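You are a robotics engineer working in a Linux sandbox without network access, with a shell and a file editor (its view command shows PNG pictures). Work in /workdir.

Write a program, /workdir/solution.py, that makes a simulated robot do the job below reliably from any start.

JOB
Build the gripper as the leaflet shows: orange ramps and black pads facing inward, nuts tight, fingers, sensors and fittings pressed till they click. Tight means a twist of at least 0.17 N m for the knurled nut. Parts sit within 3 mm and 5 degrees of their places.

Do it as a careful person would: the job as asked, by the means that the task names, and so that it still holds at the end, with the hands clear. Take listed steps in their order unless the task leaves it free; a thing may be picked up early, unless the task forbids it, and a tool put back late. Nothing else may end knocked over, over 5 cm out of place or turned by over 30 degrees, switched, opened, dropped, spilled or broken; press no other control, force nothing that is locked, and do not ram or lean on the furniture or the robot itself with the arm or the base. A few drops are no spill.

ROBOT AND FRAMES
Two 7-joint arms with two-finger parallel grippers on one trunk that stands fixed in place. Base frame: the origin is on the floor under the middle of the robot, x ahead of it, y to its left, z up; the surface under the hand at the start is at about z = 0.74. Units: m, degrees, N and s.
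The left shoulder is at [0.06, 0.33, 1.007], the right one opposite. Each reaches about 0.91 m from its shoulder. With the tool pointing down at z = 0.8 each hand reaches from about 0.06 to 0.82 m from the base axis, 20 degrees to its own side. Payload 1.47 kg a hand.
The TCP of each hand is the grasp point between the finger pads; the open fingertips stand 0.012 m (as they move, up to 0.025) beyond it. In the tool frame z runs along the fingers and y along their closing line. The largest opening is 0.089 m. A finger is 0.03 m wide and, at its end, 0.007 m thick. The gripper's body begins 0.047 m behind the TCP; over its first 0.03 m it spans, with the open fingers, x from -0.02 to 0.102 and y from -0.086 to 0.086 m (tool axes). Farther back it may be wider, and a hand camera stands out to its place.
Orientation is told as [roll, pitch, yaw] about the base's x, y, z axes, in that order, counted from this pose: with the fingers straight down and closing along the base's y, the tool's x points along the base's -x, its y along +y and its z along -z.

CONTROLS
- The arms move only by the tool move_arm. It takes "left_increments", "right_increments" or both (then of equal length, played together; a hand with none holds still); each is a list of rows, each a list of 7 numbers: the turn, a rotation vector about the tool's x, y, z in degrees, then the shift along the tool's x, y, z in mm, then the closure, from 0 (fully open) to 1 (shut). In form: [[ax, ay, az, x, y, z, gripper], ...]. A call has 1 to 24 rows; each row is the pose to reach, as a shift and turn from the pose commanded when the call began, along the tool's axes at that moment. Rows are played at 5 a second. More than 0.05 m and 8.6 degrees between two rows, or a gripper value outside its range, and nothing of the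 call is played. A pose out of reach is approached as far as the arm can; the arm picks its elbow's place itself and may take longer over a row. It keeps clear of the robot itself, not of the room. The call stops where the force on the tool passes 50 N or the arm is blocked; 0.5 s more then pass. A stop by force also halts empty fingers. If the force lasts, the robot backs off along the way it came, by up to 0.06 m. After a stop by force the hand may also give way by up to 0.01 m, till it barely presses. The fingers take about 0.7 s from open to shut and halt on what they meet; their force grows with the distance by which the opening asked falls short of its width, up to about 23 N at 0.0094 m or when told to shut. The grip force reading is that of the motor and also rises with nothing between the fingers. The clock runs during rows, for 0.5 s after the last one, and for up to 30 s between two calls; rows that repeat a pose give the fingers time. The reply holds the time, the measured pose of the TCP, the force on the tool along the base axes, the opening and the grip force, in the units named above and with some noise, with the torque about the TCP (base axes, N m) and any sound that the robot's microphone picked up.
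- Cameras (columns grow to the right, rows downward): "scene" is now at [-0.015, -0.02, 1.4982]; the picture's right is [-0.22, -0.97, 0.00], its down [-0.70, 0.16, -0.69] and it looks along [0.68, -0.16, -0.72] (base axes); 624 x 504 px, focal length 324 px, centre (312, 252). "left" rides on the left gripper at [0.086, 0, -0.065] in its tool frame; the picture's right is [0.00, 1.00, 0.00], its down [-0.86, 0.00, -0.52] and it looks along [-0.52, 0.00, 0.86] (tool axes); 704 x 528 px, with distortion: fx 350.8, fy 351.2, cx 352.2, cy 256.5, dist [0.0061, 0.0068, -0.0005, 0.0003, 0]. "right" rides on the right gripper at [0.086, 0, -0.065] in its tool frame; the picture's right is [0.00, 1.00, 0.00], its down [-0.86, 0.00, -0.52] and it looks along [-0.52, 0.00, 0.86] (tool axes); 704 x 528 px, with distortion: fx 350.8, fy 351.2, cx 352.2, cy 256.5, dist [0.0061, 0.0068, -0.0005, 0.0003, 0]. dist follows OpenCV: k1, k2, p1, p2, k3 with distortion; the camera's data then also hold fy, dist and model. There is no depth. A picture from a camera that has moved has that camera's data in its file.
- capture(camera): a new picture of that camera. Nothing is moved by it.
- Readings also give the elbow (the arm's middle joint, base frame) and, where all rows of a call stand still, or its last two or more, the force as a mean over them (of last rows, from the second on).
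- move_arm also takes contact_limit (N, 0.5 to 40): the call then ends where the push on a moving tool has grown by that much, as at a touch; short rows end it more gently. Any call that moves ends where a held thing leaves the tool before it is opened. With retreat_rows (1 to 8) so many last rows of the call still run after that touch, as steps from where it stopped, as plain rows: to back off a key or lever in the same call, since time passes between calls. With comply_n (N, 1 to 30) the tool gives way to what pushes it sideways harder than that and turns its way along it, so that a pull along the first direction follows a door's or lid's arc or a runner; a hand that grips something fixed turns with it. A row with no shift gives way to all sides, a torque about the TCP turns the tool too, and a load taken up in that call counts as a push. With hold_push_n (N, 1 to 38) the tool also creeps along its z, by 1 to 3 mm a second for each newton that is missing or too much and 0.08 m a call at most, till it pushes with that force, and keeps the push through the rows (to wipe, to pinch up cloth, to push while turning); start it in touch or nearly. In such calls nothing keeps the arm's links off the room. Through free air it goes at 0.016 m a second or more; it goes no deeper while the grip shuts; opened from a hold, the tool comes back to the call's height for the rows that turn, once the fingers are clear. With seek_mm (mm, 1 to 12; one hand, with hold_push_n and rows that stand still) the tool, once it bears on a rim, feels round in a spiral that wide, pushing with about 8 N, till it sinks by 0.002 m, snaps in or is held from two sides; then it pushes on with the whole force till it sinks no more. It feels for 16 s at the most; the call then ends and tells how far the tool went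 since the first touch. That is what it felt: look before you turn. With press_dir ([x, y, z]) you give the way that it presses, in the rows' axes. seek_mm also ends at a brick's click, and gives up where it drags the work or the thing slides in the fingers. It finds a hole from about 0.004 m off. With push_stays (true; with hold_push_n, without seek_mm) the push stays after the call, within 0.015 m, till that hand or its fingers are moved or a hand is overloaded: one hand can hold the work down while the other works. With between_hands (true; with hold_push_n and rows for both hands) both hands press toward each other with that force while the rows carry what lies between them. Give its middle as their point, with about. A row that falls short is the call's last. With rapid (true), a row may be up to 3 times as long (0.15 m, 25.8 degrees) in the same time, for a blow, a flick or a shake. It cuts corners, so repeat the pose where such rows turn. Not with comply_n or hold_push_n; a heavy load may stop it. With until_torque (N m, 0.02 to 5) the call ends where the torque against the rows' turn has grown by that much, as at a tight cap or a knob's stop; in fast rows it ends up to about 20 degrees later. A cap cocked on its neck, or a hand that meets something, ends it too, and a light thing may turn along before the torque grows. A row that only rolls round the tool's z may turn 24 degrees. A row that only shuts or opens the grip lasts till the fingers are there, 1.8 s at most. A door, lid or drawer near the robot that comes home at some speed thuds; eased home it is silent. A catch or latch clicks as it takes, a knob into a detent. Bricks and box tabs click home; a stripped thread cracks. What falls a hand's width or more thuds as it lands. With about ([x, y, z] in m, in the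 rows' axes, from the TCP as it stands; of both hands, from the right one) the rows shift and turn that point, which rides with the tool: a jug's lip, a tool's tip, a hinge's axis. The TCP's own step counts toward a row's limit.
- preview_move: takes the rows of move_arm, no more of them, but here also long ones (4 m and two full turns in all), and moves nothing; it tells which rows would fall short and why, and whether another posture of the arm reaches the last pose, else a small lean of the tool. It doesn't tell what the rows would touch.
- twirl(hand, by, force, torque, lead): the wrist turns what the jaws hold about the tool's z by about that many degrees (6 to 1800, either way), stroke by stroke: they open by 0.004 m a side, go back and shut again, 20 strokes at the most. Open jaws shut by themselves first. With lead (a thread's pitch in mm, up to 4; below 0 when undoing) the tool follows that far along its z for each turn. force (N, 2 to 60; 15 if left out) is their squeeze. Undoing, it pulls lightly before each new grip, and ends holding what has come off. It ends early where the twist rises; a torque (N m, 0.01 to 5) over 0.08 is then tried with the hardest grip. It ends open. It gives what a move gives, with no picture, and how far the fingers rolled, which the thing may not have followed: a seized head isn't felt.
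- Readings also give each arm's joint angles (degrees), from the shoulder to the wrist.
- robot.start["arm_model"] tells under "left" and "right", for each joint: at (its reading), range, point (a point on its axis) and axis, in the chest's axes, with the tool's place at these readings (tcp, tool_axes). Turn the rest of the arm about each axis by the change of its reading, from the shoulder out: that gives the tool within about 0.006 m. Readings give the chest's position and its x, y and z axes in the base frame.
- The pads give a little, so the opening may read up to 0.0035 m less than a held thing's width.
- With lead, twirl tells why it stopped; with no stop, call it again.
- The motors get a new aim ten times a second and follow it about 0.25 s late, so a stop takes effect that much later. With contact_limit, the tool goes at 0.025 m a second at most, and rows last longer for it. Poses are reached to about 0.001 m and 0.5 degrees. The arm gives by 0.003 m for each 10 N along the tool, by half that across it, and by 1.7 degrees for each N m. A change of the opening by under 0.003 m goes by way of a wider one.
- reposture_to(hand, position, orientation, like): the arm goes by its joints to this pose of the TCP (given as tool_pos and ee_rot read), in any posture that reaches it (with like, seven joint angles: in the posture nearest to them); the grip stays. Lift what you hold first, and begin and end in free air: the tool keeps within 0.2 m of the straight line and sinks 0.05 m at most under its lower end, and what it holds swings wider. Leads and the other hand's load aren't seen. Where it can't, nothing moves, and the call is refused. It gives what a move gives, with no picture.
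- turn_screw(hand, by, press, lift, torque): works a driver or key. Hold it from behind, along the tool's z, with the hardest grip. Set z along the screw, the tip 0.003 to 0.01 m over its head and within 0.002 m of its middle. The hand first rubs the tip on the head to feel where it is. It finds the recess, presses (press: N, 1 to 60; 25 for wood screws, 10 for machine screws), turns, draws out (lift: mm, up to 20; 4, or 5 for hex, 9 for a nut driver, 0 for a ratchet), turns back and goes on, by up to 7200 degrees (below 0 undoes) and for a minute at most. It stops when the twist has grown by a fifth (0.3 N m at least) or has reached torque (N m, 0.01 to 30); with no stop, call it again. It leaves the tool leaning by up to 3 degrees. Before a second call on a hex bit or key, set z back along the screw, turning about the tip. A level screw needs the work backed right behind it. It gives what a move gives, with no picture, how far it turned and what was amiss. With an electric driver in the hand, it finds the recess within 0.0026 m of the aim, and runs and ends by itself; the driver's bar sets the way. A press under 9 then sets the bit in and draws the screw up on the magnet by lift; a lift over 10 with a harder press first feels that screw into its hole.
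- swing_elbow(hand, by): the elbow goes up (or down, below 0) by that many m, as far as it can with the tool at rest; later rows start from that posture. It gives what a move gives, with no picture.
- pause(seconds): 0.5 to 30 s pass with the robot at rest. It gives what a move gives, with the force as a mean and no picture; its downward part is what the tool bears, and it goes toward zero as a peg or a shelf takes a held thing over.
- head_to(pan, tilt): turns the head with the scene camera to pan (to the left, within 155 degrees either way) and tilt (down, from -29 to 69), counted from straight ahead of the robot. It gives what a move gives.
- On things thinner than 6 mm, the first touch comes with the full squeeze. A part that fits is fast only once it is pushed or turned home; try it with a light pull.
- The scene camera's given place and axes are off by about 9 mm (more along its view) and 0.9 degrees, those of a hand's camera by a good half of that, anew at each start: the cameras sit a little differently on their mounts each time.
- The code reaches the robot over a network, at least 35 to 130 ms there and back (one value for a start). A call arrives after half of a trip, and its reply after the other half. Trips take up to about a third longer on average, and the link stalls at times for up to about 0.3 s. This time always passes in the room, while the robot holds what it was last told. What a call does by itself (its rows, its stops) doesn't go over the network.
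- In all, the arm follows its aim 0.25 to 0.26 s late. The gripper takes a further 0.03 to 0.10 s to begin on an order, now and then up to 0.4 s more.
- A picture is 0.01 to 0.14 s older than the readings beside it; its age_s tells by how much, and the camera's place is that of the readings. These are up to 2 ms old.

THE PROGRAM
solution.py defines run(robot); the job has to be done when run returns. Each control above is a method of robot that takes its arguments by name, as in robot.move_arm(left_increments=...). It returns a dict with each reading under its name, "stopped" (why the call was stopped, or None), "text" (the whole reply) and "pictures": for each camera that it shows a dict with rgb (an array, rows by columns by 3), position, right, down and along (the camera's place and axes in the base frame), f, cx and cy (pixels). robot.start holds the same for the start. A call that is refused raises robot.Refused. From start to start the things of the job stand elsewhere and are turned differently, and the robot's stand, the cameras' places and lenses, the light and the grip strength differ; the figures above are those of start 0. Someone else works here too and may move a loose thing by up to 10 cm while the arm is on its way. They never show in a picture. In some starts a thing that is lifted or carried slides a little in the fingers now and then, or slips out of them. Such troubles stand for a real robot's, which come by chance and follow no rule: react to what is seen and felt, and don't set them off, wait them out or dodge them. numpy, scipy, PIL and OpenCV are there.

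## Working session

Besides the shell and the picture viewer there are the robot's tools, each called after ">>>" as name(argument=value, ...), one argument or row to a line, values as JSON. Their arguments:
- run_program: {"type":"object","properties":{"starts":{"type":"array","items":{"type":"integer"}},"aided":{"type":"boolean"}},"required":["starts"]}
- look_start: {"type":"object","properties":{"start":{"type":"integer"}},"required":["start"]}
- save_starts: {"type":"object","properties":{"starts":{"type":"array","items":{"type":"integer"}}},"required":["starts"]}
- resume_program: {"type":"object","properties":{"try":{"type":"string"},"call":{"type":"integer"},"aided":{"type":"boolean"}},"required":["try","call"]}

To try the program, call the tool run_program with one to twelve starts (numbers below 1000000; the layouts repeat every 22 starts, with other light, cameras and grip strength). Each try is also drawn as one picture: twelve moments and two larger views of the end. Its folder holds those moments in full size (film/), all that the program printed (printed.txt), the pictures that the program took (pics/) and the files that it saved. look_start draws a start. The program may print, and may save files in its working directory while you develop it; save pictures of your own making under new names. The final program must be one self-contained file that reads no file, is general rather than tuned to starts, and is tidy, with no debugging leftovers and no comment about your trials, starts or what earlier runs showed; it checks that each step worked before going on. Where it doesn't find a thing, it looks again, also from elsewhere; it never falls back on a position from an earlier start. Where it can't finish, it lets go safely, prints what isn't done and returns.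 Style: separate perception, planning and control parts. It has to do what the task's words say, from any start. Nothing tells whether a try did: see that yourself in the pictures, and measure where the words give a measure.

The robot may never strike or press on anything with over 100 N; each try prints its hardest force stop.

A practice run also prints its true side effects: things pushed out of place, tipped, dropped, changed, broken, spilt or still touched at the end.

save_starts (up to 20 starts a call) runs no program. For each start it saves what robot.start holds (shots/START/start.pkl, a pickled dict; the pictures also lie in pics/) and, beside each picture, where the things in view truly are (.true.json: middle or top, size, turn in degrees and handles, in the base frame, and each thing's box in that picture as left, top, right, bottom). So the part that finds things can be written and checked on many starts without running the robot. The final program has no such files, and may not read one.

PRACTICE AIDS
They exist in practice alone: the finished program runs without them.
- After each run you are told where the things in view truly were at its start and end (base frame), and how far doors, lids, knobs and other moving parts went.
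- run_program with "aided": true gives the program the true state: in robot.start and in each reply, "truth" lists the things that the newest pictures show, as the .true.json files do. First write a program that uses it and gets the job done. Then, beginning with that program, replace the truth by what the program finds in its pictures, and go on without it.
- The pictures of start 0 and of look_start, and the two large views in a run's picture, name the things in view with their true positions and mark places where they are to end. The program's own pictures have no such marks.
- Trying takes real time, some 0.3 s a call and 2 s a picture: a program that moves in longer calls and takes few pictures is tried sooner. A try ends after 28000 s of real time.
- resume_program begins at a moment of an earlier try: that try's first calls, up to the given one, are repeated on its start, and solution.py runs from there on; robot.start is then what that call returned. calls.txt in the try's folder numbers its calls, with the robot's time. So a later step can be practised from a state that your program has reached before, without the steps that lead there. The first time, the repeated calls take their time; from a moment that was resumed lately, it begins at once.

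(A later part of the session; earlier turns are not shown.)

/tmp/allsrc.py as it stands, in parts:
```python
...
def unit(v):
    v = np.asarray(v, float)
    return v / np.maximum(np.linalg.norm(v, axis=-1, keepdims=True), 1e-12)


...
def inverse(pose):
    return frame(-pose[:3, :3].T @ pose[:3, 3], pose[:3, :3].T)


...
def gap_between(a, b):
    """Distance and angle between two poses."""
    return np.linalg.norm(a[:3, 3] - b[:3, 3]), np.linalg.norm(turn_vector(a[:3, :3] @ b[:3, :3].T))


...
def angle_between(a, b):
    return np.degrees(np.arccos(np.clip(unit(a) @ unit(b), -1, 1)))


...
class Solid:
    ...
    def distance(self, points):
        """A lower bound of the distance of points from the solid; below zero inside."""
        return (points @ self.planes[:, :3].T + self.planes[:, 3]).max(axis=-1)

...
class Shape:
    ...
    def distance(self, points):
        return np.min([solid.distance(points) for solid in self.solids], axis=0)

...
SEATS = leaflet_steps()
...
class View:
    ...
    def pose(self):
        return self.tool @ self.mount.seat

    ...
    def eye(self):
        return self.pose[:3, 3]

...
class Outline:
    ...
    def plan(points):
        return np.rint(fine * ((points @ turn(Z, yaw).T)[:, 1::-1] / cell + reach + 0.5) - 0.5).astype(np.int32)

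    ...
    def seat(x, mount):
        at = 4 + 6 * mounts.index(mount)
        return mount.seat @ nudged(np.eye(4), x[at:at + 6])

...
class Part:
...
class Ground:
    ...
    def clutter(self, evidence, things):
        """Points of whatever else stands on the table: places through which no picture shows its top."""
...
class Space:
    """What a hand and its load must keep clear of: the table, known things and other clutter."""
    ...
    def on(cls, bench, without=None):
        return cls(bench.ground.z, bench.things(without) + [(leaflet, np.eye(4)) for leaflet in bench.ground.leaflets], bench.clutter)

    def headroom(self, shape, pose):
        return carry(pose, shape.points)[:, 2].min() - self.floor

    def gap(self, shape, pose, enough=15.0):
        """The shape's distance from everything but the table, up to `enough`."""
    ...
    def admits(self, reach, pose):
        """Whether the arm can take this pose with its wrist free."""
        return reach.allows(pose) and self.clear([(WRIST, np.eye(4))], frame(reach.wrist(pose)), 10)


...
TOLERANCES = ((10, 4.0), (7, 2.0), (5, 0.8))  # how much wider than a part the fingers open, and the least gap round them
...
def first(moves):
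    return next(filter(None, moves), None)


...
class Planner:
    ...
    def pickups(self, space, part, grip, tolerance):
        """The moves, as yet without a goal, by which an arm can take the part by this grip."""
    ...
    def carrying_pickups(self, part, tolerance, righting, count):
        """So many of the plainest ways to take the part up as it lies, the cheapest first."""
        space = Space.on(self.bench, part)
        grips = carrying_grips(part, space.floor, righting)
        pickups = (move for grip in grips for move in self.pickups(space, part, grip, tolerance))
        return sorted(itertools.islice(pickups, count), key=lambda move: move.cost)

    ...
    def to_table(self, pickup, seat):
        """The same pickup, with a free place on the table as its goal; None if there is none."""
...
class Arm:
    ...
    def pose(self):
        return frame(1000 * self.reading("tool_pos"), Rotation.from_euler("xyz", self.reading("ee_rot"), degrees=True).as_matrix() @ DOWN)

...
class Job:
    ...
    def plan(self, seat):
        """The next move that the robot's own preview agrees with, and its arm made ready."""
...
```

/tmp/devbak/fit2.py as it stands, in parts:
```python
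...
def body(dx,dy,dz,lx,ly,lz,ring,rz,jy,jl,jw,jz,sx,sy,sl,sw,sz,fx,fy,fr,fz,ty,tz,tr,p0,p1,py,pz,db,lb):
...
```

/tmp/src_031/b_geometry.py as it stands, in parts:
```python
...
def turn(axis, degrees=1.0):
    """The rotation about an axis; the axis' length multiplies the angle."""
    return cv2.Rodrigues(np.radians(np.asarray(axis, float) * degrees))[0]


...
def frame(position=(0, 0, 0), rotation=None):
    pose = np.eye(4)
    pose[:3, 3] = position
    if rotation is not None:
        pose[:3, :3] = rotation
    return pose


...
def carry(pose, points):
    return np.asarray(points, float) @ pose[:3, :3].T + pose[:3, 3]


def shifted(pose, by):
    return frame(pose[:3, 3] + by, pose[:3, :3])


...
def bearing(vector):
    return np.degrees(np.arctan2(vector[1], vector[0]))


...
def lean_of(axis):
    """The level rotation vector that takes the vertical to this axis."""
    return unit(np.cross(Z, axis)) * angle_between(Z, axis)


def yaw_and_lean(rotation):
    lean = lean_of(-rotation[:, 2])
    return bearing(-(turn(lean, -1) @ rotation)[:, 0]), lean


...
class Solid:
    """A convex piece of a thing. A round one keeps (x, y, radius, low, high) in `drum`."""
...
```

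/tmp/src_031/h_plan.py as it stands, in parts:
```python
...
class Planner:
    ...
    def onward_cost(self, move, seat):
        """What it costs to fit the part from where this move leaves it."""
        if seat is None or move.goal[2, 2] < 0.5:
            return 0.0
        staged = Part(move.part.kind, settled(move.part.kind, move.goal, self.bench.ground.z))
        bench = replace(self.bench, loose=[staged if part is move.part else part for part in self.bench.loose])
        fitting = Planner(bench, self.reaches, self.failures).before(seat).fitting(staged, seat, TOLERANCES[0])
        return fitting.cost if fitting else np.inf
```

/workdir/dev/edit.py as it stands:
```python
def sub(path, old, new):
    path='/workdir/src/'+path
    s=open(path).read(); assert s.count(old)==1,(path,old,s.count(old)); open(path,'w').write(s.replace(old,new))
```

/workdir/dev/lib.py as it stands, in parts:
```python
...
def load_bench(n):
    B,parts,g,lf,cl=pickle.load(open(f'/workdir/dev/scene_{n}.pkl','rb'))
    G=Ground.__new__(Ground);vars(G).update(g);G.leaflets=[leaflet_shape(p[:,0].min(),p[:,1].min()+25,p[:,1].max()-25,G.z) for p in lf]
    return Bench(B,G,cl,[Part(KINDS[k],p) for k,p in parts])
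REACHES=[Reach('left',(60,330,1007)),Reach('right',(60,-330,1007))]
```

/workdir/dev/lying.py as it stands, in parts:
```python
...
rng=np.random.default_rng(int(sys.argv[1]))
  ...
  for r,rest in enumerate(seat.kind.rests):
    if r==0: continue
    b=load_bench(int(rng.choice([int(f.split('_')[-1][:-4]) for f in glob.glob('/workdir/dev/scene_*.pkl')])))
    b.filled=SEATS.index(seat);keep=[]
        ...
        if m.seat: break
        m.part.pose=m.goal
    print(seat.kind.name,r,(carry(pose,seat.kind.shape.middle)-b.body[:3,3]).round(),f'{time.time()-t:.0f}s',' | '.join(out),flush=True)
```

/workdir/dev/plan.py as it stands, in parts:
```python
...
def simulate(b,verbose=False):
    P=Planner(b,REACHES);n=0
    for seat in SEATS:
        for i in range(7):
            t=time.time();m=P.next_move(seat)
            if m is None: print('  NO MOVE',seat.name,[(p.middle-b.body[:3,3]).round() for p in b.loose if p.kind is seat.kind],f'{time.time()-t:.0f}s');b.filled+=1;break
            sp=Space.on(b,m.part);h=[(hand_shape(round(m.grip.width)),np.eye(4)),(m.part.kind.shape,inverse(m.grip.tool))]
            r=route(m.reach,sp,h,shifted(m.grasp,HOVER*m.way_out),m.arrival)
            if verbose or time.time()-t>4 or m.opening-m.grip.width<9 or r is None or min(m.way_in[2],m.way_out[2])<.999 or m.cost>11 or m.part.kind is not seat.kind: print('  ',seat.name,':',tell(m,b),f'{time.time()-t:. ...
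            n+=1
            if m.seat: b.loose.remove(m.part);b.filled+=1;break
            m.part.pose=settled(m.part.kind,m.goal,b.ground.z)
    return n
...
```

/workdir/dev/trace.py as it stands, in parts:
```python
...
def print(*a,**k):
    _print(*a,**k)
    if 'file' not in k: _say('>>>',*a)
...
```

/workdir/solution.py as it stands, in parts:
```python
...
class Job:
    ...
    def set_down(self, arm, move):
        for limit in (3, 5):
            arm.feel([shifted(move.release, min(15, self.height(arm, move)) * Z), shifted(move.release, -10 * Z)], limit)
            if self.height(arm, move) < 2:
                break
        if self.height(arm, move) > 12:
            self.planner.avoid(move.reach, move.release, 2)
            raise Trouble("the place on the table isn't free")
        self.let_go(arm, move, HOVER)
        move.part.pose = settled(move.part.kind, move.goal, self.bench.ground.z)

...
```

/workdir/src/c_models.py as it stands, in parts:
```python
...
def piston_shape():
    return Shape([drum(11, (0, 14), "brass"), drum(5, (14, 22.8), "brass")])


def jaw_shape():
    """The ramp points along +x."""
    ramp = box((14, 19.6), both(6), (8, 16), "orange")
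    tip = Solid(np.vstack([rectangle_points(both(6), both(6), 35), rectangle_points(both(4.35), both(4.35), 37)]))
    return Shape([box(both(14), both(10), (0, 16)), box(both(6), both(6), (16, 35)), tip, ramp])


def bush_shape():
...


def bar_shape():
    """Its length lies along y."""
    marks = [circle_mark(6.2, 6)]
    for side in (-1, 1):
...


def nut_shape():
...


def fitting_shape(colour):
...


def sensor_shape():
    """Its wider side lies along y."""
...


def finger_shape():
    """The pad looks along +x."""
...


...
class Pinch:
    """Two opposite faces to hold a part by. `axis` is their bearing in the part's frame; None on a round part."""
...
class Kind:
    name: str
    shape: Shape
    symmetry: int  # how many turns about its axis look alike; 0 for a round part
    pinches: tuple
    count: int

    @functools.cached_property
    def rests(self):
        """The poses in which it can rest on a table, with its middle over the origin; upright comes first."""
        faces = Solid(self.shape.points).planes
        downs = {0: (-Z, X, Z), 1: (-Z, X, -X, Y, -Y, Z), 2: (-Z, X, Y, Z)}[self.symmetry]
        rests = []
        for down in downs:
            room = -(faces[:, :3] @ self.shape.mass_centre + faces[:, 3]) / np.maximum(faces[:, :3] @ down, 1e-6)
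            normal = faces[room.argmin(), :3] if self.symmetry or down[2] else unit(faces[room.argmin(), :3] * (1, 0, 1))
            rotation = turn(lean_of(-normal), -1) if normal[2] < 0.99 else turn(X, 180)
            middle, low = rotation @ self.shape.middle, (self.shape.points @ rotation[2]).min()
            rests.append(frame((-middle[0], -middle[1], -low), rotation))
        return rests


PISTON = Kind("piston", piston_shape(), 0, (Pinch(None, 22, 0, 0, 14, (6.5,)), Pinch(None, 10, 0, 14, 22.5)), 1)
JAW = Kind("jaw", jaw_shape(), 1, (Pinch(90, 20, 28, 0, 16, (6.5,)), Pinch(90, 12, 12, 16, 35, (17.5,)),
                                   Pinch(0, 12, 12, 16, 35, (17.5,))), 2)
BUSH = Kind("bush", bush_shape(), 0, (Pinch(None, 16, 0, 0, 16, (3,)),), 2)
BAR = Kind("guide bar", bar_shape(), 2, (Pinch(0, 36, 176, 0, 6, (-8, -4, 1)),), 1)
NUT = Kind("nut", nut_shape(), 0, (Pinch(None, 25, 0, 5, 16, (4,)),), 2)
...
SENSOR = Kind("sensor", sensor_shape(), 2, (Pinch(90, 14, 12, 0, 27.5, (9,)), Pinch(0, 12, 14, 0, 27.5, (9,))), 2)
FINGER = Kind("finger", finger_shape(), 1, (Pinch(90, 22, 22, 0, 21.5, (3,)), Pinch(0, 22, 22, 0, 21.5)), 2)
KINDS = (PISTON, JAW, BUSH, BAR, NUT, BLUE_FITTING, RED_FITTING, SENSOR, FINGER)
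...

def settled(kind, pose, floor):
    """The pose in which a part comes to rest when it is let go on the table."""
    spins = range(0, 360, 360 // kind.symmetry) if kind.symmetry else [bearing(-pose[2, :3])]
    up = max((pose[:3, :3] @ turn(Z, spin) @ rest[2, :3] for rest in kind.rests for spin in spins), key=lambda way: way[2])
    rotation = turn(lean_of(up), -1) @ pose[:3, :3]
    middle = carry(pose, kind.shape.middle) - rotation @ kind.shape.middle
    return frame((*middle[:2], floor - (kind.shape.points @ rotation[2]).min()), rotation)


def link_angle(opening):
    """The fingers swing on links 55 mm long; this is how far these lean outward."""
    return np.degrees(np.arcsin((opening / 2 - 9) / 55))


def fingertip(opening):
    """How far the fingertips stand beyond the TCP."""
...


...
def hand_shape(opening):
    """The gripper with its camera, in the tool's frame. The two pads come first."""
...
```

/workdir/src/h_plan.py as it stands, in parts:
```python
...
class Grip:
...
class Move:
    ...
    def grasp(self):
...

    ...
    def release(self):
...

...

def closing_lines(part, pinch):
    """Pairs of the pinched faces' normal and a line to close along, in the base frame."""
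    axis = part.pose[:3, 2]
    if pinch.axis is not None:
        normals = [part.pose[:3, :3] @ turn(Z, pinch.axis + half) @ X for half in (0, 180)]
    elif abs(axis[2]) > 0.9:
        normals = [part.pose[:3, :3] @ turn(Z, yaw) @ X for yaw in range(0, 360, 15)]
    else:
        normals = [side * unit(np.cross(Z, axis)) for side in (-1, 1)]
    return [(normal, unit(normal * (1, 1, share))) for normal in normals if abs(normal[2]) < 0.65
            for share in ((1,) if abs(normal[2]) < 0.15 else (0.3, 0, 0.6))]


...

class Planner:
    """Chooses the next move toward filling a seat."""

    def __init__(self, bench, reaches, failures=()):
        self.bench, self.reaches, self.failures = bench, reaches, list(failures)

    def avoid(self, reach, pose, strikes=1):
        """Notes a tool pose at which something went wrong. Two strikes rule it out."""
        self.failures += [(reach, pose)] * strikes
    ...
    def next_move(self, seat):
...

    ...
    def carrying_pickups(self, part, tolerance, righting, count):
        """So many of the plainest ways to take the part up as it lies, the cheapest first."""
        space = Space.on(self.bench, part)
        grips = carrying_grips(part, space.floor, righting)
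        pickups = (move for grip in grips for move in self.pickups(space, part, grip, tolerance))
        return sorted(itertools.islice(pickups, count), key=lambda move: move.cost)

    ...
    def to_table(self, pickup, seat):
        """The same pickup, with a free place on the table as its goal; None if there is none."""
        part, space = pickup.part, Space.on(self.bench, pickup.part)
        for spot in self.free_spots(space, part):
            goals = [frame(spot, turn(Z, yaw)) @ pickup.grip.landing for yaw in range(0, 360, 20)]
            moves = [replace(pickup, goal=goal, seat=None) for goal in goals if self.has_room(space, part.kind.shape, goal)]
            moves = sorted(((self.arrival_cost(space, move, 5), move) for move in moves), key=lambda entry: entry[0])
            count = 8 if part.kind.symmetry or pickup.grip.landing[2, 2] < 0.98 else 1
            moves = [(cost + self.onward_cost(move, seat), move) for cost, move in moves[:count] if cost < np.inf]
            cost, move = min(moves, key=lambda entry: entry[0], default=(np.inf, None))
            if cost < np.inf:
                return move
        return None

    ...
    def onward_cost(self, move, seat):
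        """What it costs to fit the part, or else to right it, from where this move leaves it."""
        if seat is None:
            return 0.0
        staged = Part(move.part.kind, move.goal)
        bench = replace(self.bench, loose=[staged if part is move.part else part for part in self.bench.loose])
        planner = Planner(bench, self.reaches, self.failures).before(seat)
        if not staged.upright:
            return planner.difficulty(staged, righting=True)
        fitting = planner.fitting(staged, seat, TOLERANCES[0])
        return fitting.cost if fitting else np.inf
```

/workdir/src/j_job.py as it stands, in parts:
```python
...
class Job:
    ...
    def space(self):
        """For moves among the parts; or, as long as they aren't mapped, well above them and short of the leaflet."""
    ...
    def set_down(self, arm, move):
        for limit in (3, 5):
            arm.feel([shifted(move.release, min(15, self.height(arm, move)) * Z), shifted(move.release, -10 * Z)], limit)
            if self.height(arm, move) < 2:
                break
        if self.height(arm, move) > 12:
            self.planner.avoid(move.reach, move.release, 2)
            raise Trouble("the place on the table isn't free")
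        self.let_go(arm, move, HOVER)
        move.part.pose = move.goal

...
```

```bash
cd /workdir && python - <<'EOF'
exec(open('/workdir/dev/edit.py').read())
s=open('src/c_models.py').read()
a=s.index('    @functools.cached_property\n    def rests');b=s.index('PISTON = Kind(')
s=s[:a]+'''    reversible: bool = False  # whether it is the same upside down

    def spun(self, way, toward=X):
        """The directions that are the same to the part as this one. On a round part they lie in line with `toward`."""
        spins = range(0, 360, 360 // self.symmetry) if self.symmetry else bearing(toward) - bearing(way) + np.array([0, 180])
        return [turn(Z, spin) @ way for spin in spins]

    @functools.cached_property
    def ups(self):
        """The directions of the part that point up when it rests on a table; its axis comes first."""
        faces = Solid(self.shape.points).planes
        depths = -faces @ np.r_[self.shape.mass_centre, 1]
        slack = depths - depths[:, None] * (faces[:, :3] @ faces[:, :3].T) + np.eye(len(faces))
        ups = []
        for up in sorted(-faces[slack.min(axis=1) > 0.02, :3], key=lambda way: -way[2]):
            known = any(same @ up > 0.999 for other in ups for same in self.spun(other, up))
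            if not known and not (self.reversible and up[2] < -0.1):
                ups.append(up)
        return ups

    def standing(self, rotation):
        """The pose with this rotation in which the part touches a table at the height of the origin, with its middle over that."""
        middle = rotation @ self.shape.middle
        return frame((-middle[0], -middle[1], -(self.shape.points @ rotation[2]).min()), rotation)

    @functools.cached_property
    def rests(self):
        return [self.standing(righted(up)) for up in self.ups]


'''+s[b:]
s=s.replace("    count: int\n\n    reversible","    count: int\n    reversible")
a=s.index('def settled');b=s.index('def link_angle')
s=s[:a]+'''def settled(kind, pose, floor):
    """The pose in which a part comes to rest when it is let go on the table."""
    up = max((same for up in kind.ups for same in kind.spun(up, pose[2, :3])), key=lambda way: way @ pose[2, :3])
    place = carry(pose, kind.shape.middle)
    return shifted(kind.standing(righted(pose[:3, :3] @ up) @ pose[:3, :3]), (*place[:2], floor))


'''+s[b:]
s=s.replace("(Pinch(None, 16, 0, 0, 16, (3,)),), 2)","(Pinch(None, 16, 0, 0, 16, (3,)),), 2, reversible=True)").replace("(-8, -4, 1)),), 1)","(-8, -4, 1)),), 1, reversible=True)")
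s=s.replace("Pinch(0, 22, 22, 0, 21.5)), 2)","Pinch(0, 22, 22, 0, 21.5),\n                                            Pinch(90, 18, 22, 21.5, 52)), 2)")
open('src/c_models.py','w').write(s)
sub('b_geometry.py','''def yaw_and_lean(''','''def righted(way):
    """The least rotation after which this direction points up."""
    return turn(lean_of(way), -1) if way[2] > -0.9999 else turn(X, 180)


def yaw_and_lean(''')
EOF
grep -n "\.count\b" src/*.py; python - <<'EOF'
exec(open('/workdir/dev/lib.py').read())
for k in KINDS: print(k.name,k.shape.mass_centre,np.array(k.ups).round(2).tolist())
EOF
```

```text
src/e_body.py:89:    return body, {mount: agreeing.count(mount) for mount in mounts}
piston [-0.    0.    8.31] [[-0.0, -0.0, 1.0], [0.89, -0.45, 0.0], [0.82, -0.13, -0.56], [0.0, -0.0, -1.0]]
jaw [ 0.73  0.   12.5 ] [[-0.0, -0.0, 1.0], [-0.82, -0.0, 0.57], [1.0, 0.0, 0.0], [-0.0, 1.0, -0.0], [0.0, -1.0, 0.0], [-1.0, 0.0, -0.0], [0.92, -0.0, -0.39], [-0.81, 0.0, -0.58], [0.0, -0.0, -1.0]]
bush [-0.  0.  8.] [[-0.0, -0.0, 1.0], [-0.99, 0.16, -0.0]]
guide bar [0. 0. 3.] [[0.0, 0.0, 1.0], [-0.0, 1.0, -0.0], [-1.0, 0.0, 0.0]]
nut [-0.  -0.   9.5] [[0.0, -0.0, 1.0], [0.11, -0.67, 0.74], [-0.45, 0.89, -0.0], [0.0, -0.0, -1.0]]
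blue fitting [-0.    0.   13.72] [[-0.0, -0.0, 1.0], [-0.99, 0.16, 0.0], [0.0, 0.0, -1.0]]
red fitting [-0.    0.   13.72] [[-0.0, -0.0, 1.0], [-0.99, 0.16, 0.0], [0.0, 0.0, -1.0]]
sensor [-0.    0.   13.79] [[0.0, 0.0, 1.0], [-0.0, 1.0, -0.0], [-1.0, -0.0, -0.0], [0.0, -0.0, -1.0]]
finger [ 1.83  0.   22.96] [[-0.0, -0.0, 1.0], [-1.0, -0.0, 0.06], [-0.0, 1.0, -0.07], [-0.0, -1.0, -0.07], [0.92, 0.0, -0.4]]
```

```bash
cd /workdir && python - <<'EOF'
exec(open('/workdir/dev/edit.py').read())
s=open('src/c_models.py').read()
s=s.replace("    count: int\n","")
import re
a=s.index('PISTON = Kind(');b=s.index('KINDS = ')
s=s[:a]+'''PISTON = Kind("piston", piston_shape(), 0, (Pinch(None, 22, 0, 0, 14, (6.5,)), Pinch(None, 10, 0, 14, 22.5)))
JAW = Kind("jaw", jaw_shape(), 1, (Pinch(90, 20, 28, 0, 16, (6.5,)), Pinch(90, 12, 12, 16, 35, (17.5,)),
                                   Pinch(0, 12, 12, 16, 35, (17.5,))))
BUSH = Kind("bush", bush_shape(), 0, (Pinch(None, 16, 0, 0, 16, (3,)),), reversible=True)
BAR = Kind("guide bar", bar_shape(), 2, (Pinch(0, 36, 176, 0, 6, (-8, -4, 1)),), reversible=True)
NUT = Kind("nut", nut_shape(), 0, (Pinch(None, 25, 0, 5, 16, (4,)),))
BLUE_FITTING = Kind("blue fitting", fitting_shape("blue"), 0, (Pinch(None, 16, 0, 7.5, 21.4, (9,)),))
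RED_FITTING = Kind("red fitting", fitting_shape("red"), 0, BLUE_FITTING.pinches)
SENSOR = Kind("sensor", sensor_shape(), 2, (Pinch(90, 14, 12, 0, 27.5, (9,)), Pinch(0, 12, 14, 0, 27.5, (9,))))
FINGER = Kind("finger", finger_shape(), 1, (Pinch(90, 22, 22, 0, 21.5, (3,)), Pinch(0, 22, 22, 0, 21.5),
                                            Pinch(90, 18, 22, 21.5, 52)))
'''+s[b:]
open('src/c_models.py','w').write(s)
s=open('src/h_plan.py').read()
a=s.index('def closing_lines');b=s.index('class Planner')
s=s[:a]+'''def closing_lines(pose, pinch):
    """Pairs of the pinched faces' normal and a line to close along, in the base frame."""
    axis = pose[:3, 2]
    if pinch.axis is not None:
        normals = [pose[:3, :3] @ turn(Z, pinch.axis + half) @ X for half in (0, 180)]
    elif abs(axis[2]) > 0.9:
        normals = [pose[:3, :3] @ turn(Z, yaw) @ X for yaw in range(0, 360, 15)]
    else:
        normals = [side * unit(np.cross(Z, axis)) for side in (-1, 1)]
    return [(normal, unit(normal * (1, 1, share))) for normal in normals if abs(normal[2]) < 0.65
            for share in ((1,) if abs(normal[2]) < 0.15 else (0.3, 0, 0.6))]


def steadiness(shape, rotation, line):
    """How far a resting part can be tilted about a level line, either way, before it tips."""
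    points = (shape.points - shape.mass_centre) @ rotation.T
    feet = points[points[:, 2] < points[:, 2].min() + 0.1]
    across = feet @ unit(np.cross(line, Z))
    return np.degrees(np.arctan2(min(across.max(), -across.min()), -feet[0, 2]))


def landings(kind, pose, line, righting):
    """Poses over the origin in which a part that is held along this line can be let go, each with its cost.

    Without righting it lands as it lies. Else it lands upright, or on its side if that is a step toward it;
    it may then be let go still leaning, by half of what would tip it back.
    """
    rotation = pose[:3, :3]
    if not righting:
        yield kind.standing(settled(kind, pose, 0)[:3, :3]), 0.0
        return
    ups = [up for up in kind.ups if up[2] > rotation[2, 2] + 0.15 and (up[2] > 0.98 or abs(up[2]) < 0.1)]
    for up in np.unique(np.round([same for up in ups for same in kind.spun(up, np.cross(Z, line @ rotation))], 6), axis=0):
        lean = lean_of(rotation @ up)
        if abs(rotation @ up @ line) < 0.3 and np.linalg.norm(lean) < 125:
            for short in (0, steadiness(kind.shape, turn(lean, -1) @ rotation, lean) / 2):
                yield kind.standing(turn(short * unit(lean) - lean) @ rotation), short / 15 + 4 * (up[2] < 0.98)


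def grips_along(kind, pose, pinch, normal, rotation, offset, landing):
    """The grips with this rotation of the tool, from the deepest that the table allows to the least that gets a hold."""
    axis, line, along = pose[:3, 2], rotation[:, 1], rotation[:, 2]
    heights, sideways = np.arange(pinch.low + 0.5, pinch.high), np.arange(-pinch.breadth / 2, pinch.breadth / 2 + 0.1, 2.0)
    face = (heights[:, None, None] * axis + sideways[:, None] * np.cross(axis, normal)).reshape(-1, 3) + pose[:3, 3]
    face = face[kind.shape.distance(carry(inverse(pose), face)) < 0.1]
    faces = [face + side * pinch.width / 2 * normal for side in (-1, 1)]
    width = pinch.width * abs(normal @ line) + (pinch.high - pinch.low) * abs(axis @ line)
    hand, tip = hand_shape(round(width + 2)), fingertip(width)
    level = frame(face.mean(axis=0) + offset * rotation[:, 0] - tip * along, rotation)
    ends = level, landing @ inverse(pose) @ level
    spare = np.where(hand.points[:, 2] > tip - 12, 1.2, 7.0)
    deepest = min([12.0] + [(carry(end, hand.points)[:, 2] - spare).min() / max(-end[2, 2], 0.1) for end in ends])
    awkward = sum(angle_between(end[:3, 2], -Z) for end in ends) / 40 + abs(offset) / max(8, pinch.breadth / 4)
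    for depth in np.arange(deepest, -11, -4.0):
        into = inverse(shifted(level, depth * along))
        covered = min(np.sum((np.abs(points[:, 0]) < 13.5) & (points[:, 2] < tip)) for points in (carry(into, f) for f in faces))
        if covered < (24 if pinch.breadth else 5):
            return
        if hand.distance(carry(into @ pose, kind.shape.wires)).min() > 0.2:
            yield Grip(width, inverse(into @ pose), landing, awkward + 4 * max(0.0, 1 - covered / (90 if pinch.breadth else 13)) ** 2)


@functools.lru_cache(maxsize=None)
def carrying_grips(kind, up, height, righting):
    """Grips, leaning as need be, by which a part can be taken up and set down on the table; the plainest first.

    `up` is the part's direction that points up, and `height` that of its lowest point above the table.
    """
    pose, grips = shifted(kind.standing(righted(unit(up))), height * Z), []
    if kind is BAR:
        pitches, offsets = range(-15, 16, 15), range(-66, 67, 22)
    else:
        pitches, offsets = (range(-65, 66, 5), range(-18, 19, 3)) if righting else (range(-60, 61, 10), range(-18, 19, 6))
    for pinch in kind.pinches:
        for normal, line in closing_lines(pose, pinch):
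            for (landing, cost), pitch in itertools.product(landings(kind, pose, line, righting), pitches):
                along = turn(line, pitch) @ unit(line * line[2] - Z)
                rotation = np.c_[np.cross(line, along), line, along]
                if angle_between(landing[:3, :3] @ pose[:3, :3].T @ along, -Z) < 76:
                    grips += [replace(grip, cost=grip.cost + cost) for offset in offsets
                              for grip in grips_along(kind, pose, pinch, normal, rotation, offset, landing)]
    return sorted(grips, key=lambda grip: grip.cost)


'''+s[b:]
open('src/h_plan.py','w').write(s)
sub('h_plan.py','''        grips = carrying_grips(part, space.floor, righting)
''','''        height = round(max(space.headroom(*part.thing), 0))
        grips = carrying_grips(part.kind, tuple(part.pose[2, :3].round(2)), height, righting)
''')
sub('h_plan.py','staged = Part(move.part.kind, move.goal)','staged = Part(move.part.kind, settled(move.part.kind, move.goal, self.bench.ground.z))')
sub('j_job.py','''        move.part.pose = move.goal''','''        move.part.pose = settled(move.part.kind, move.goal, self.bench.ground.z)''')
sub('h_plan.py','pickup.grip.landing[2, 2] < 0.98','pickup.grip.landing[2, 2] < 0.8')
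EOF
cat > dev/grips.py <<'EOF'
exec(open('/workdir/dev/lib.py').read())
import time
for k in (PISTON,JAW,BUSH,BAR,NUT,RED_FITTING,SENSOR,FINGER):
  for r,rest in enumerate(k.rests):
    for righting in ((True,) if r else (False,)):
        t=time.time();part=Part(k,rest);gs=carrying_grips(k,tuple(rest[2,:3].round(2)),0,righting)
        def d(g):
            T=part.pose@g.tool;L=g.landing@g.tool
            return f"{angle_between(T[:3,2],-Z):.0f}/{angle_between(L[:3,2],-Z):.0f}{'^' if T[2,0]>0 else 'v'}w{g.width:.0f}t{angle_between(g.landing[:3,2],Z):.0f}c{g.cost:.1f}"
        print(k.name,r,f'up{rest[2,2]:.2f}','R' if righting else '-',len(gs),f'{time.time()-t:.1f}s',' '.join(d(g) for g in gs[:6]) if r else '')
EOF
python dev/grips.py
```

```text
piston 0 up1.00 - 1840 2.1s 
piston 1 up0.00 R 143 0.3s 30/34vw22t26c3.3 30/34^w22t26c3.3 25/39vw22t26c3.4 35/29vw22t26c3.4 35/29^w22t26c3.4 20/44vw22t26c3.4
piston 2 up-0.56 R 1168 0.9s 35/63vw22t26c4.6 5/29vw22t90c4.8 5/29^w22t90c4.8 15/19vw22t90c4.8 15/19vw22t90c4.8 10/24vw22t90c4.8
piston 3 up-1.00 R 32667 19.0s 0/0vw22t180c0.0 0/0vw22t180c0.0 0/0vw22t180c0.0 0/0vw22t180c0.0 0/0vw22t180c0.0 0/0vw22t180c0.0
jaw 0 up1.00 - 940 0.5s 
jaw 1 up0.57 R 3323 1.6s 55/0^w20t0c1.4 55/0^w20t0c1.4 55/0^w20t0c1.4 55/0^w12t0c1.4 55/0^w12t0c1.4 35/20^w20t0c1.4
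jaw 2 up0.00 R 864 0.7s 55/35^w20t0c2.2 60/30^w20t0c2.2 60/30^w12t0c2.3 60/30^w20t0c2.5 50/40^w12t0c2.5 65/25^w20t0c2.6
jaw 3 up0.00 R 172 0.3s 55/35^w12t0c2.9 20/70vw12t0c3.0 35/55vw12t0c3.1 60/30^w12t0c3.2 50/40^w12t0c3.2 25/65vw12t0c3.2
jaw 4 up0.00 R 172 0.3s 55/35^w12t0c2.9 20/70vw12t0c3.0 35/55vw12t0c3.1 60/30^w12t0c3.2 50/40^w12t0c3.2 25/65vw12t0c3.2
jaw 5 up0.00 R 1171 0.7s 65/25^w20t0c2.2 55/35^w20t0c2.2 60/30^w20t0c2.2 65/25^w20t0c2.3 50/40^w12t0c2.4 65/25^w12t0c2.4
jaw 6 up-0.39 R 4235 2.1s 35/55vw20t23c3.8 35/55vw20t23c3.8 40/50vw20t23c3.8 30/60vw20t23c3.8 55/35^w20t23c3.8 55/35^w20t23c3.8
jaw 7 up-0.58 R 3872 1.9s 10/26^w20t90c4.9 10/26^w20t90c4.9 10/26^w20t90c4.9 10/26^w20t90c4.9 20/16^w20t90c4.9 20/16^w20t90c4.9
jaw 8 up-1.00 R 7476 5.2s 0/0vw20t180c0.0 0/0vw20t180c0.0 0/0vw20t180c0.0 0/0vw20t180c0.0 0/0vw20t180c0.0 0/0vw20t180c0.0
bush 0 up1.00 - 2040 0.8s 
bush 1 up-0.00 R 65 0.1s 15/53vw16t22c3.6 25/43vw16t22c3.6 20/48vw16t22c3.6 30/38vw16t22c3.8 10/58vw16t22c3.9 15/53vw16t22c3.9
guide bar 0 up1.00 - 30 0.0s 
guide bar 1 up0.00 R 0 0.0s 
guide bar 2 up0.00 R 0 0.0s 
nut 0 up1.00 - 2304 1.0s 
nut 1 up0.74 R 831 0.4s 20/23vw25t0c1.2 20/23^w25t0c1.2 30/13vw25t0c1.2 30/13^w25t0c1.2 25/18vw25t0c1.2 25/18^w25t0c1.2
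nut 2 up0.00 R 104 0.1s 35/37vw25t18c3.1 30/42vw25t18c3.1 40/32^w25t18c3.1 25/47vw25t18c3.2 45/27^w25t18c3.2 35/55vw25t0c3.2
nut 3 up-1.00 R 5191 6.3s 0/0vw25t180c0.2 0/0vw25t180c0.2 0/0vw25t180c0.2 0/0vw25t180c0.2 0/0vw25t180c0.2 0/0^w25t180c0.2
red fitting 0 up1.00 - 3600 1.4s 
red fitting 1 up-0.00 R 52 0.1s 20/58vw16t12c2.7 15/63vw16t12c2.7 25/53vw16t12c2.9 30/60vw16t0c3.1 15/63vw16t12c3.1 30/48vw16t12c3.2
red fitting 2 up-1.00 R 22015 11.9s 0/0vw16t180c0.0 0/0vw16t180c0.0 0/0vw16t180c0.0 0/0vw16t180c0.0 0/0vw16t180c0.0 0/0vw16t180c0.0
sensor 0 up1.00 - 1092 0.3s 
sensor 1 up0.00 R 186 0.2s 30/60vw12t0c2.2 35/55vw12t0c2.3 25/65vw12t0c2.6 30/60vw12t0c2.8 20/57vw12t13c2.8 15/62vw12t13c2.8
sensor 2 up0.00 R 119 0.1s 30/60vw14t0c2.5 20/58vw14t12c2.7 15/63vw14t12c2.7 25/53vw14t12c2.8 35/55vw14t0c2.8 30/48vw14t12c3.0
sensor 3 up-1.00 R 11522 3.3s 0/0vw14t180c0.0 0/0vw14t180c0.0 0/0vw14t180c0.0 0/0vw14t180c0.0 0/0vw14t180c0.0 0/0vw14t180c0.0
finger 0 up1.00 - 1100 0.6s 
finger 1 up0.06 R 724 0.6s 35/52vw22t0c2.2 35/52vw18t0c2.2 50/37^w22t0c2.2 55/32^w22t0c2.2 40/47^w18t0c2.2 45/42^w18t0c2.2
finger 2 up-0.07 R 75 0.2s 30/51vw22t13c2.9 30/51vw22t13c2.9 20/61vw22t13c2.9 25/56vw22t13c2.9 25/56vw22t13c2.9 20/61vw22t13c3.2
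finger 3 up-0.07 R 75 0.2s 30/51vw22t13c2.9 30/51vw22t13c2.9 20/61vw22t13c2.9 25/56vw22t13c2.9 25/56vw22t13c2.9 20/61vw22t13c3.2
finger 4 up-0.40 R 45 0.2s 65/38^w22t11c3.4 40/63vw22t11c3.6 30/73vw18t11c3.7 35/68vw18t11c3.7 65/38^w22t11c3.7 55/48^w18t11c3.8
```

```bash
cd /workdir && python - <<'EOF'
exec(open('/workdir/dev/edit.py').read())
sub('h_plan.py','''np.linalg.norm(lean) < 125''','''angle_between(rotation @ up, Z) < 125''')
s=open('dev/lying.py').read()
s=s.replace("m.part.pose=m.goal","m.part.pose=settled(m.part.kind,m.goal,b.ground.z)").replace("if r==0: continue","if r==0 or seat.kind is BAR or (len(sys.argv)>2 and sys.argv[2] not in seat.kind.name): continue")
s=s.replace("    print(seat.kind.name,r,","    if out[-1]!='seat': b.loose[-1]=Part(seat.kind,pose) if b.loose[-1] is part else None;pickle.dump((SCENE,SEATS.index(seat),pose),open(f'/tmp/ly_{sys.argv[1]}_{SEATS.index(seat)}_{r}.pkl','wb'))\n    print(seat.kind.name,r,SCENE,b.body[:2,3].round(),")
s=s.replace("b=load_bench(int(rng.choice([int(f.split('_')[-1][:-4]) for f in glob.glob('/workdir/dev/scene_*.pkl')])))","SCENE=int(rng.choice(sorted(int(f.split('_')[-1][:-4]) for f in glob.glob('/workdir/dev/scene_*.pkl'))));b=load_bench(SCENE)")
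open('dev/lying.py','w').write(s)
EOF
python dev/grips.py | grep "up-1"; (timeout 500 python dev/lying.py 1 > /tmp/l1.txt 2>&1 & timeout 500 python dev/lying.py 2 > /tmp/l2.txt 2>&1; wait); cat /tmp/l1.txt; echo; cat /tmp/l2.txt
```

```text
piston 3 up-1.00 R 4004 5.8s 60/30^w22t90c6.2 60/30^w22t90c6.2 60/30^w22t90c6.2 60/30^w22t90c6.2 60/30^w22t90c6.2 60/30^w22t90c6.2
jaw 8 up-1.00 R 1792 1.4s 35/55vw20t90c6.2 35/55vw20t90c6.2 35/55vw20t90c6.2 35/55vw20t90c6.2 35/55vw20t90c6.2 35/55vw20t90c6.2
nut 3 up-1.00 R 356 2.3s 20/60vw25t100c8.2 20/60vw25t100c8.2 20/60vw25t100c8.2 20/60vw25t100c8.2 20/60vw25t100c8.2 20/60vw25t100c8.2
red fitting 2 up-1.00 R 2196 3.3s 40/31^w16t109c7.3 40/31^w16t109c7.3 40/31^w16t109c7.3 40/31^w16t109c7.3 40/31^w16t109c7.3 40/31^w16t109c7.3
sensor 3 up-1.00 R 2844 1.1s 60/30^w12t90c6.2 60/30^w12t90c6.2 55/35^w12t90c6.3 55/35^w12t90c6.3 60/30^w14t90c6.5 60/30^w14t90c6.5
piston 1 110 [630. -90.] [  78. -121.   11.] 26s sensor lean10/10+7 up1.0 |  lean30/34+10 up0.9 | seat
piston 2 111 [680.  10.] [-118.  -33.   10.] 30s guide bar lean1/0+10 up1.0 |  lean0/34+7 up-0.0 |  lean30/34+10 up0.9 | seat
piston 3 111 [680.  10.] [ 30. -75.  11.] 76s NO MOVE
jaw 1 4 [630. -40.] [ 85. 157.  20.] 9s  lean10/45+10 up1.0 | seat
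jaw 2 5 [630. -40.] [ -84. -115.   17.] 4s  lean30/37+10 up0.9 | seat
jaw 3 111 [680.  10.] [-114.  109.   10.] 4s  lean20/70+10 up1.0 | seat
jaw 4 124 [680.  10.] [-104.  103.   10.] 9s  lean35/55+10 up1.0 | seat
jaw 5 126 [630. -90.] [-130.  121.   17.] 7s  lean5/62+10 up0.9 | seat
jaw 6 127 [680.  10.] [-82. -97.  15.] 22s  lean0/23+10 up-0.0 |  lean5/62+10 up0.9 | seat
jaw 7 127 [680.  10.] [ 43. 158.  12.] 19s  lean0/36+10 up0.0 |  lean55/35+10 up1.0 | seat
jaw 8 0 [630. -90.] [ 65. -26.  18.] 42s sensor lean0/0+5 up1.0 |  lean0/0+10 up-1.0 |  lean35/55+10 up-0.0 |  lean20/70+10 up1.0 | seat
bush 1 110 [630. -90.] [ 48. 131.   8.] 26s sensor lean10/10+7 up1.0 |  lean10/10+10 up-0.0 |  lean15/53+10 up0.9 | seat
nut 1 4 [630. -40.] [ 34. -98.  11.] 13s blue fitting lean0/0+10 up1.0 | NO MOVE
nut 2 4 [630. -40.] [-135.  111.   12.] 7s  lean0/0+10 up-0.0 |  lean30/42+10 up1.0 | seat
nut 3 2 [630. -90.] [ -55. -168.    8.] 8s  lean15/65+10 up-0.2 |  lean35/37+10 up1.0 | seat
red fitting 1 6 [630.  10.] [ -49. -134.    8.] 4s  lean15/63+10 up1.0 | seat
red fitting 2 124 [680.  10.] [58. 45. 13.] 23s  lean10/10+7 up-1.0 |  lean40/31+10 up-0.3 |  lean15/63+10 up1.0 | seat
sensor 1 6 [630.  10.] [ 89. -87.   7.] 7s  lean0/0+10 up0.0 |  lean25/65+10 up1.0 | seat
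sensor 2 5 [630. -40.] [-88.  89.   6.] 9s  lean40/40+10 up0.0 |  lean35/55+10 up1.0 | seat
sensor 3 1 [680.  10.] [-119.  -42.   14.] 10s  lean0/59+10 up-0.5 |  lean15/62+10 up1.0 | seat
finger 1 110 [630. -90.] [ -62. -133.   12.] 7s  lean10/10+10 up0.1 |  lean25/62+10 up1.0 | seat
finger 2 113 [630.  10.] [-12. 160.  11.] 1s  lean65/16+10 up1.0 | seat
finger 3 2 [630. -90.] [-33. -98.  11.] 5s  lean30/30+10 up-0.1 |  lean25/56+10 up1.0 | seat
finger 4 126 [630. -90.] [-29.  97.   9.] 6s  lean10/10+10 up-0.4 |  lean35/68+10 up1.0 | seat

piston 1 127 [680.  10.] [-78. 107.  11.] 13s  lean30/34+10 up0.9 | seat
piston 2 4 [630. -40.] [ -15. -119.   10.] 17s  lean25/9+7 up-0.0 |  lean20/44+10 up0.9 | seat
piston 3 123 [630. -40.] [-125. -101.   11.] 35s  lean10/66+10 up-0.2 |  lean0/64+10 up0.9 | seat
jaw 1 123 [630. -40.] [ -98. -136.   20.] 15s  lean15/40+10 up1.0 | seat
jaw 2 111 [680.  10.] [-40. 135.  17.] 6s  lean55/35+10 up1.0 | seat
jaw 3 123 [630. -40.] [-58. 161.  10.] 13s  lean25/46+10 up0.9 | seat
jaw 4 1 [680.  10.] [ -52. -103.   10.] 4s  lean50/40+10 up1.0 | seat
jaw 5 124 [680.  10.] [-145.  113.   17.] 9s  lean40/50+10 up1.0 | seat
jaw 6 5 [630. -40.] [75. 85. 15.] 14s  lean10/33+10 up-0.0 |  lean10/57+10 up0.9 | seat
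jaw 7 110 [630. -90.] [-96.  64.  12.] 29s sensor lean10/10+7 up1.0 |  lean0/36+10 up0.0 |  lean10/57+10 up0.9 | seat
jaw 8 1 [680.  10.] [-79. 145.  18.] 8s  lean50/40+10 up-0.0 |  lean35/32+10 up0.9 | seat
bush 1 0 [630. -90.] [-147.  -69.    8.] 30s sensor lean30/30+5 up1.0 | finger lean0/0+10 up1.0 |  lean5/63+5 up0.9 | seat
nut 1 113 [630.  10.] [-124. -150.   11.] 5s  lean20/23+10 up1.0 | seat
nut 2 126 [630. -90.] [-148. -120.   12.] 4s  lean10/62+10 up1.0 | seat
nut 3 124 [680.  10.] [ 68. 157.   8.] 14s  lean50/30+10 up-0.2 |  lean40/32+10 up1.0 | seat
red fitting 1 8 [630. -90.] [-100.   21.    8.] 12s finger lean0/0+10 up1.0 |  lean20/58+7 up1.0 | seat
red fitting 2 123 [630. -40.] [-106.  -15.   13.] 11s  lean40/31+10 up-0.3 |  lean15/63+10 up1.0 | seat
sensor 1 1 [680.  10.] [ 67. 125.   7.] 5s  lean10/10+10 up0.0 |  lean30/60+10 up1.0 | seat
sensor 2 4 [630. -40.] [84. 39.  6.] 5s  lean10/10+10 up0.0 |  lean20/58+10 up1.0 | seat
sensor 3 0 [630. -90.] [-89.  41.  14.] 9s  lean35/55+10 up0.0 |  lean30/60+10 up1.0 | seat
finger 1 111 [680.  10.] [ 43. 110.  12.] 8s  lean10/10+10 up0.1 |  lean50/37+10 up1.0 | seat
finger 2 110 [630. -90.] [ -5. 159.  11.] 5s  lean10/10+10 up-0.1 |  lean30/51+10 up1.0 | seat
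finger 3 6 [630.  10.] [-149.  138.   11.] 1s  lean15/66+10 up1.0 | seat
finger 4 127 [680.  10.] [-101.  -82.    9.] 5s  lean10/10+10 up-0.4 |  lean55/48+10 up1.0 | seat
```

```bash
cd /workdir && python - <<'EOF'
exec(open('/workdir/dev/edit.py').read())
sub('h_plan.py','''    axis = pose[:3, 2]
    if pinch.axis is not None:
        normals = [pose[:3, :3] @ turn(Z, pinch.axis + half) @ X for half in (0, 180)]
    elif abs(axis[2]) > 0.9:
        normals = [pose[:3, :3] @ turn(Z, yaw) @ X for yaw in range(0, 360, 15)]
    else:
        normals = [side * unit(np.cross(Z, axis)) for side in (-1, 1)]
    return [(normal, unit(normal * (1, 1, share))) for normal in normals if abs(normal[2]) < 0.65
            for share in ((1,) if abs(normal[2]) < 0.15 else (0.3, 0, 0.6))]
''','''    bearings = bearing(pose[2, :3]) + np.arange(0, 360, 15) if pinch.axis is None else (pinch.axis, pinch.axis + 180)
    normals = [pose[:3, :3] @ turn(Z, angle) @ X for angle in bearings]
    return [(normal, unit(normal * (1, 1, share))) for normal in normals if abs(normal[2]) < 0.65
            for share in ((1,) if pinch.axis is None or abs(normal[2]) < 0.15 else (0.3, 0, 0.6))]
''')
sub('h_plan.py','''        yield kind.standing(settled(kind, pose, 0)[:3, :3]), 0.0
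        return
''','''        rest = settled(kind, pose, 0)
        yield kind.standing(rest[:3, :3]), 0.0
        if gap_between(rest, pose)[1] > 5:
            yield kind.standing(rotation), 1.5
        return
''')
sub('h_plan.py','''Without righting it lands as it lies. Else''','''Without righting it lands on the same face, or just as it lies. Else''')
EOF
cat > dev/lycase.py <<'EOF'
exec(open('/workdir/dev/plan.py').read().split('def simulate')[0])
def setup(scene,index,pose):
    b=load_bench(scene);b.filled=index;keep=[]
    for s in SEATS[b.filled+1:]:
        p=[p for p in b.loose if p.kind is s.kind and p not in keep];keep+=p[:1]
    part=Part(SEATS[index].kind,pose);b.loose=keep+[part];return b,part
def play(b,part):
    P=Planner(b,REACHES);t=time.time();out=[];seat=SEATS[b.filled]
    for i in range(7):
        m=P.next_move(seat)
        if m is None: out.append('NO MOVE');break
        out.append('seat' if m.seat else f"{'' if m.part is part else m.part.kind.name} lean{angle_between(m.grasp[:3,2],-Z):.0f}/{angle_between(m.release[:3,2],-Z):.0f}+{m.opening-m.grip.width:.0f} up{m.goal[2,2]:.1f}")
        if m.seat: break
        m.part.pose=settled(m.part.kind,m.goal,b.ground.z)
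    return f'{time.time()-t:.0f}s '+' | '.join(out)
if __name__=='__main__':
    for f in glob.glob('/tmp/ly_*.pkl'): print(f,play(*setup(*pickle.load(open(f,'rb')))))
    for tilt,lift,roll in ((30,9,1),(-22,7,1),(12,4,1),(8,13,0)):
        b=load_bench(1);pose=frame(b.body[:3,3]+(-130,30,lift),turn(Z,20))@frame(rotation=turn(Y if roll else X,tilt));b,part=setup(1,5,pose);b.loose=[part];b.clutter=b.clutter[:0]
        print('bar',tilt,play(b,part))
EOF
python dev/lycase.py; python dev/grips.py | cut -c1-150
```

```text
/tmp/ly_1_7_1.pkl 44s blue fitting lean0/0+10 up1.0 | NO MOVE
/tmp/ly_1_0_3.pkl 85s NO MOVE
bar 30 1s  lean0/0+10 up0.9 | seat
bar -22 1s  lean0/0+10 up0.9 | seat
bar 12 1s  lean0/0+10 up1.0 | seat
bar 8 0s seat
piston 0 up1.00 - 1840 2.0s 
piston 1 up0.00 R 225 1.2s 30/34vw22t26c3.3 30/34^w22t26c3.3 35/29vw22t26c3.4 25/39vw22t26c3.4 35/29^w22t26c3.4 20/44vw22t26c3.4
piston 2 up-0.56 R 3798 4.2s 35/63vw22t26c4.6 5/29vw22t90c4.8 5/29^w22t90c4.8 15/19vw22t90c4.8 15/19vw22t90c4.8 10/24vw22t90c4.8
piston 3 up-1.00 R 4004 5.5s 60/30^w22t90c6.2 60/30^w22t90c6.2 60/30^w22t90c6.2 60/30^w22t90c6.2 60/30^w22t90c6.2 60/30^w22t90c6.2
jaw 0 up1.00 - 940 0.5s 
jaw 1 up0.57 R 3323 1.6s 55/0^w20t0c1.4 55/0^w20t0c1.4 55/0^w20t0c1.4 55/0^w12t0c1.4 55/0^w12t0c1.4 35/20^w20t0c1.4
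jaw 2 up0.00 R 864 0.7s 55/35^w20t0c2.2 60/30^w20t0c2.2 60/30^w12t0c2.3 60/30^w20t0c2.5 50/40^w12t0c2.5 65/25^w20t0c2.6
jaw 3 up0.00 R 172 0.3s 55/35^w12t0c2.9 20/70vw12t0c3.0 35/55vw12t0c3.1 60/30^w12t0c3.2 50/40^w12t0c3.2 25/65vw12t0c3.2
jaw 4 up0.00 R 172 0.3s 55/35^w12t0c2.9 20/70vw12t0c3.0 35/55vw12t0c3.1 60/30^w12t0c3.2 50/40^w12t0c3.2 25/65vw12t0c3.2
jaw 5 up0.00 R 1171 0.7s 65/25^w20t0c2.2 55/35^w20t0c2.2 60/30^w20t0c2.2 65/25^w20t0c2.3 50/40^w12t0c2.4 65/25^w12t0c2.4
jaw 6 up-0.39 R 4235 2.2s 35/55vw20t23c3.8 35/55vw20t23c3.8 40/50vw20t23c3.8 30/60vw20t23c3.8 55/35^w20t23c3.8 55/35^w20t23c3.8
jaw 7 up-0.58 R 3872 1.9s 10/26^w20t90c4.9 10/26^w20t90c4.9 10/26^w20t90c4.9 10/26^w20t90c4.9 20/16^w20t90c4.9 20/16^w20t90c4.9
jaw 8 up-1.00 R 1792 1.3s 35/55vw20t90c6.2 35/55vw20t90c6.2 35/55vw20t90c6.2 35/55vw20t90c6.2 35/55vw20t90c6.2 35/55vw20t90c6.2
bush 0 up1.00 - 2040 0.8s 
bush 1 up-0.00 R 83 0.5s 15/53vw16t22c3.6 25/43vw16t22c3.6 20/48vw16t22c3.6 30/38vw16t22c3.8 10/58vw16t22c3.9 15/53vw16t22c3.9
guide bar 0 up1.00 - 30 0.0s 
guide bar 1 up0.00 R 0 0.0s 
guide bar 2 up0.00 R 0 0.0s 
nut 0 up1.00 - 2304 0.9s 
nut 1 up0.74 R 3203 2.4s 20/23vw25t0c1.2 20/23^w25t0c1.2 30/13vw25t0c1.2 30/13^w25t0c1.2 25/18vw25t0c1.2 25/18^w25t0c1.2
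nut 2 up0.00 R 152 0.5s 35/37vw25t18c3.1 30/42vw25t18c3.1 40/32^w25t18c3.1 25/47vw25t18c3.2 45/27^w25t18c3.2 35/55vw25t0c3.2
nut 3 up-1.00 R 356 2.3s 20/60vw25t100c8.2 20/60vw25t100c8.2 20/60vw25t100c8.2 20/60vw25t100c8.2 20/60vw25t100c8.2 20/60vw25t100c8.2
red fitting 0 up1.00 - 3600 1.4s 
red fitting 1 up-0.00 R 60 0.5s 20/58vw16t12c2.7 15/63vw16t12c2.7 25/53vw16t12c2.9 30/60vw16t0c3.1 15/63vw16t12c3.1 30/48vw16t12c3.2
red fitting 2 up-1.00 R 2196 3.1s 40/31^w16t109c7.3 40/31^w16t109c7.3 40/31^w16t109c7.3 40/31^w16t109c7.3 40/31^w16t109c7.3 40/31^w16t109c7.3
sensor 0 up1.00 - 1092 0.3s 
sensor 1 up0.00 R 186 0.1s 30/60vw12t0c2.2 35/55vw12t0c2.3 25/65vw12t0c2.6 30/60vw12t0c2.8 20/57vw12t13c2.8 15/62vw12t13c2.8
sensor 2 up0.00 R 119 0.1s 30/60vw14t0c2.5 20/58vw14t12c2.7 15/63vw14t12c2.7 25/53vw14t12c2.8 35/55vw14t0c2.8 30/48vw14t12c3.0
sensor 3 up-1.00 R 2844 1.0s 60/30^w12t90c6.2 60/30^w12t90c6.2 55/35^w12t90c6.3 55/35^w12t90c6.3 60/30^w14t90c6.5 60/30^w14t90c6.5
finger 0 up1.00 - 1100 0.6s 
finger 1 up0.06 R 724 0.6s 35/52vw22t0c2.2 35/52vw18t0c2.2 50/37^w22t0c2.2 55/32^w22t0c2.2 40/47^w18t0c2.2 45/42^w18t0c2.2
finger 2 up-0.07 R 75 0.2s 30/51vw22t13c2.9 30/51vw22t13c2.9 20/61vw22t13c2.9 25/56vw22t13c2.9 25/56vw22t13c2.9 20/61vw22t13c3.2
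finger 3 up-0.07 R 75 0.2s 30/51vw22t13c2.9 30/51vw22t13c2.9 20/61vw22t13c2.9 25/56vw22t13c2.9 25/56vw22t13c2.9 20/61vw22t13c3.2
finger 4 up-0.40 R 45 0.2s 65/38^w22t11c3.4 40/63vw22t11c3.6 30/73vw18t11c3.7 35/68vw18t11c3.7 65/38^w22t11c3.7 55/48^w18t11c3.8
```

```bash
cd /workdir && cat > /tmp/t.py <<'EOF'
__name__='x'
exec(open('/workdir/dev/lycase.py').read())
import collections
b,part=setup(*pickle.load(open('/tmp/ly_1_7_1.pkl','rb')))
b.loose=[p for p in b.loose if p.kind is not BLUE_FITTING]
print(part.pose[:3,2],[(p.kind.name,(p.middle-part.middle).round()) for p in b.loose])
P=Planner(b,REACHES);sp=Space.on(b,part);print('touch',sp.gap(*part.thing), 'clutter',len(b.clutter[np.linalg.norm(b.clutter-part.middle,axis=1)<40]))
for righting in (True,False):
    gs=carrying_grips(part.kind,tuple(part.pose[2,:3].round(2)),0,righting);c=collections.Counter()
    for g in gs:
        T=part.pose@g.tool;wide=hand_shape(round(g.width+5))
        k='reach' if not any(sp.admits(r,T) for r in REACHES) else 'head' if sp.headroom(wide,T)<.5 else 'gap' if min(sp.gap(wide,T),sp.gap(hand_shape(round(g.width)),T))<.8 else 'way' if not P.pickups(sp,part,g,TOLERANCES[2]) else 'ok'
        c[k]+=1
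    print(righting,c)
    ps=P.carrying_pickups(part,TOLERANCES[2],righting,60)
    for m in ps[:12:2]: print(round(m.cost,1),angle_between(m.grasp[:3,2],-Z).round(),P.to_table(m,None) is not None,P.to_table(m,SEATS[7]) is not None)
EOF
python /tmp/t.py
```

```text
[0.53 0.42 0.74] [('red fitting', array([-75., -59.,   2.])), ('sensor', array([ 46., 142.,   3.])), ('sensor', array([-133.,   83.,    3.])), ('finger', array([ 108., -121.,   15.])), ('finger', array([-107.,  330.,   15.])), ('nut', array([0., 0., 0.]))]
touch 6.13337968144981 clutter 8
True Counter({'reach': 2103, 'gap': 1094, 'head': 6})
False Counter({'reach': 422, 'gap': 346, 'head': 1})
```

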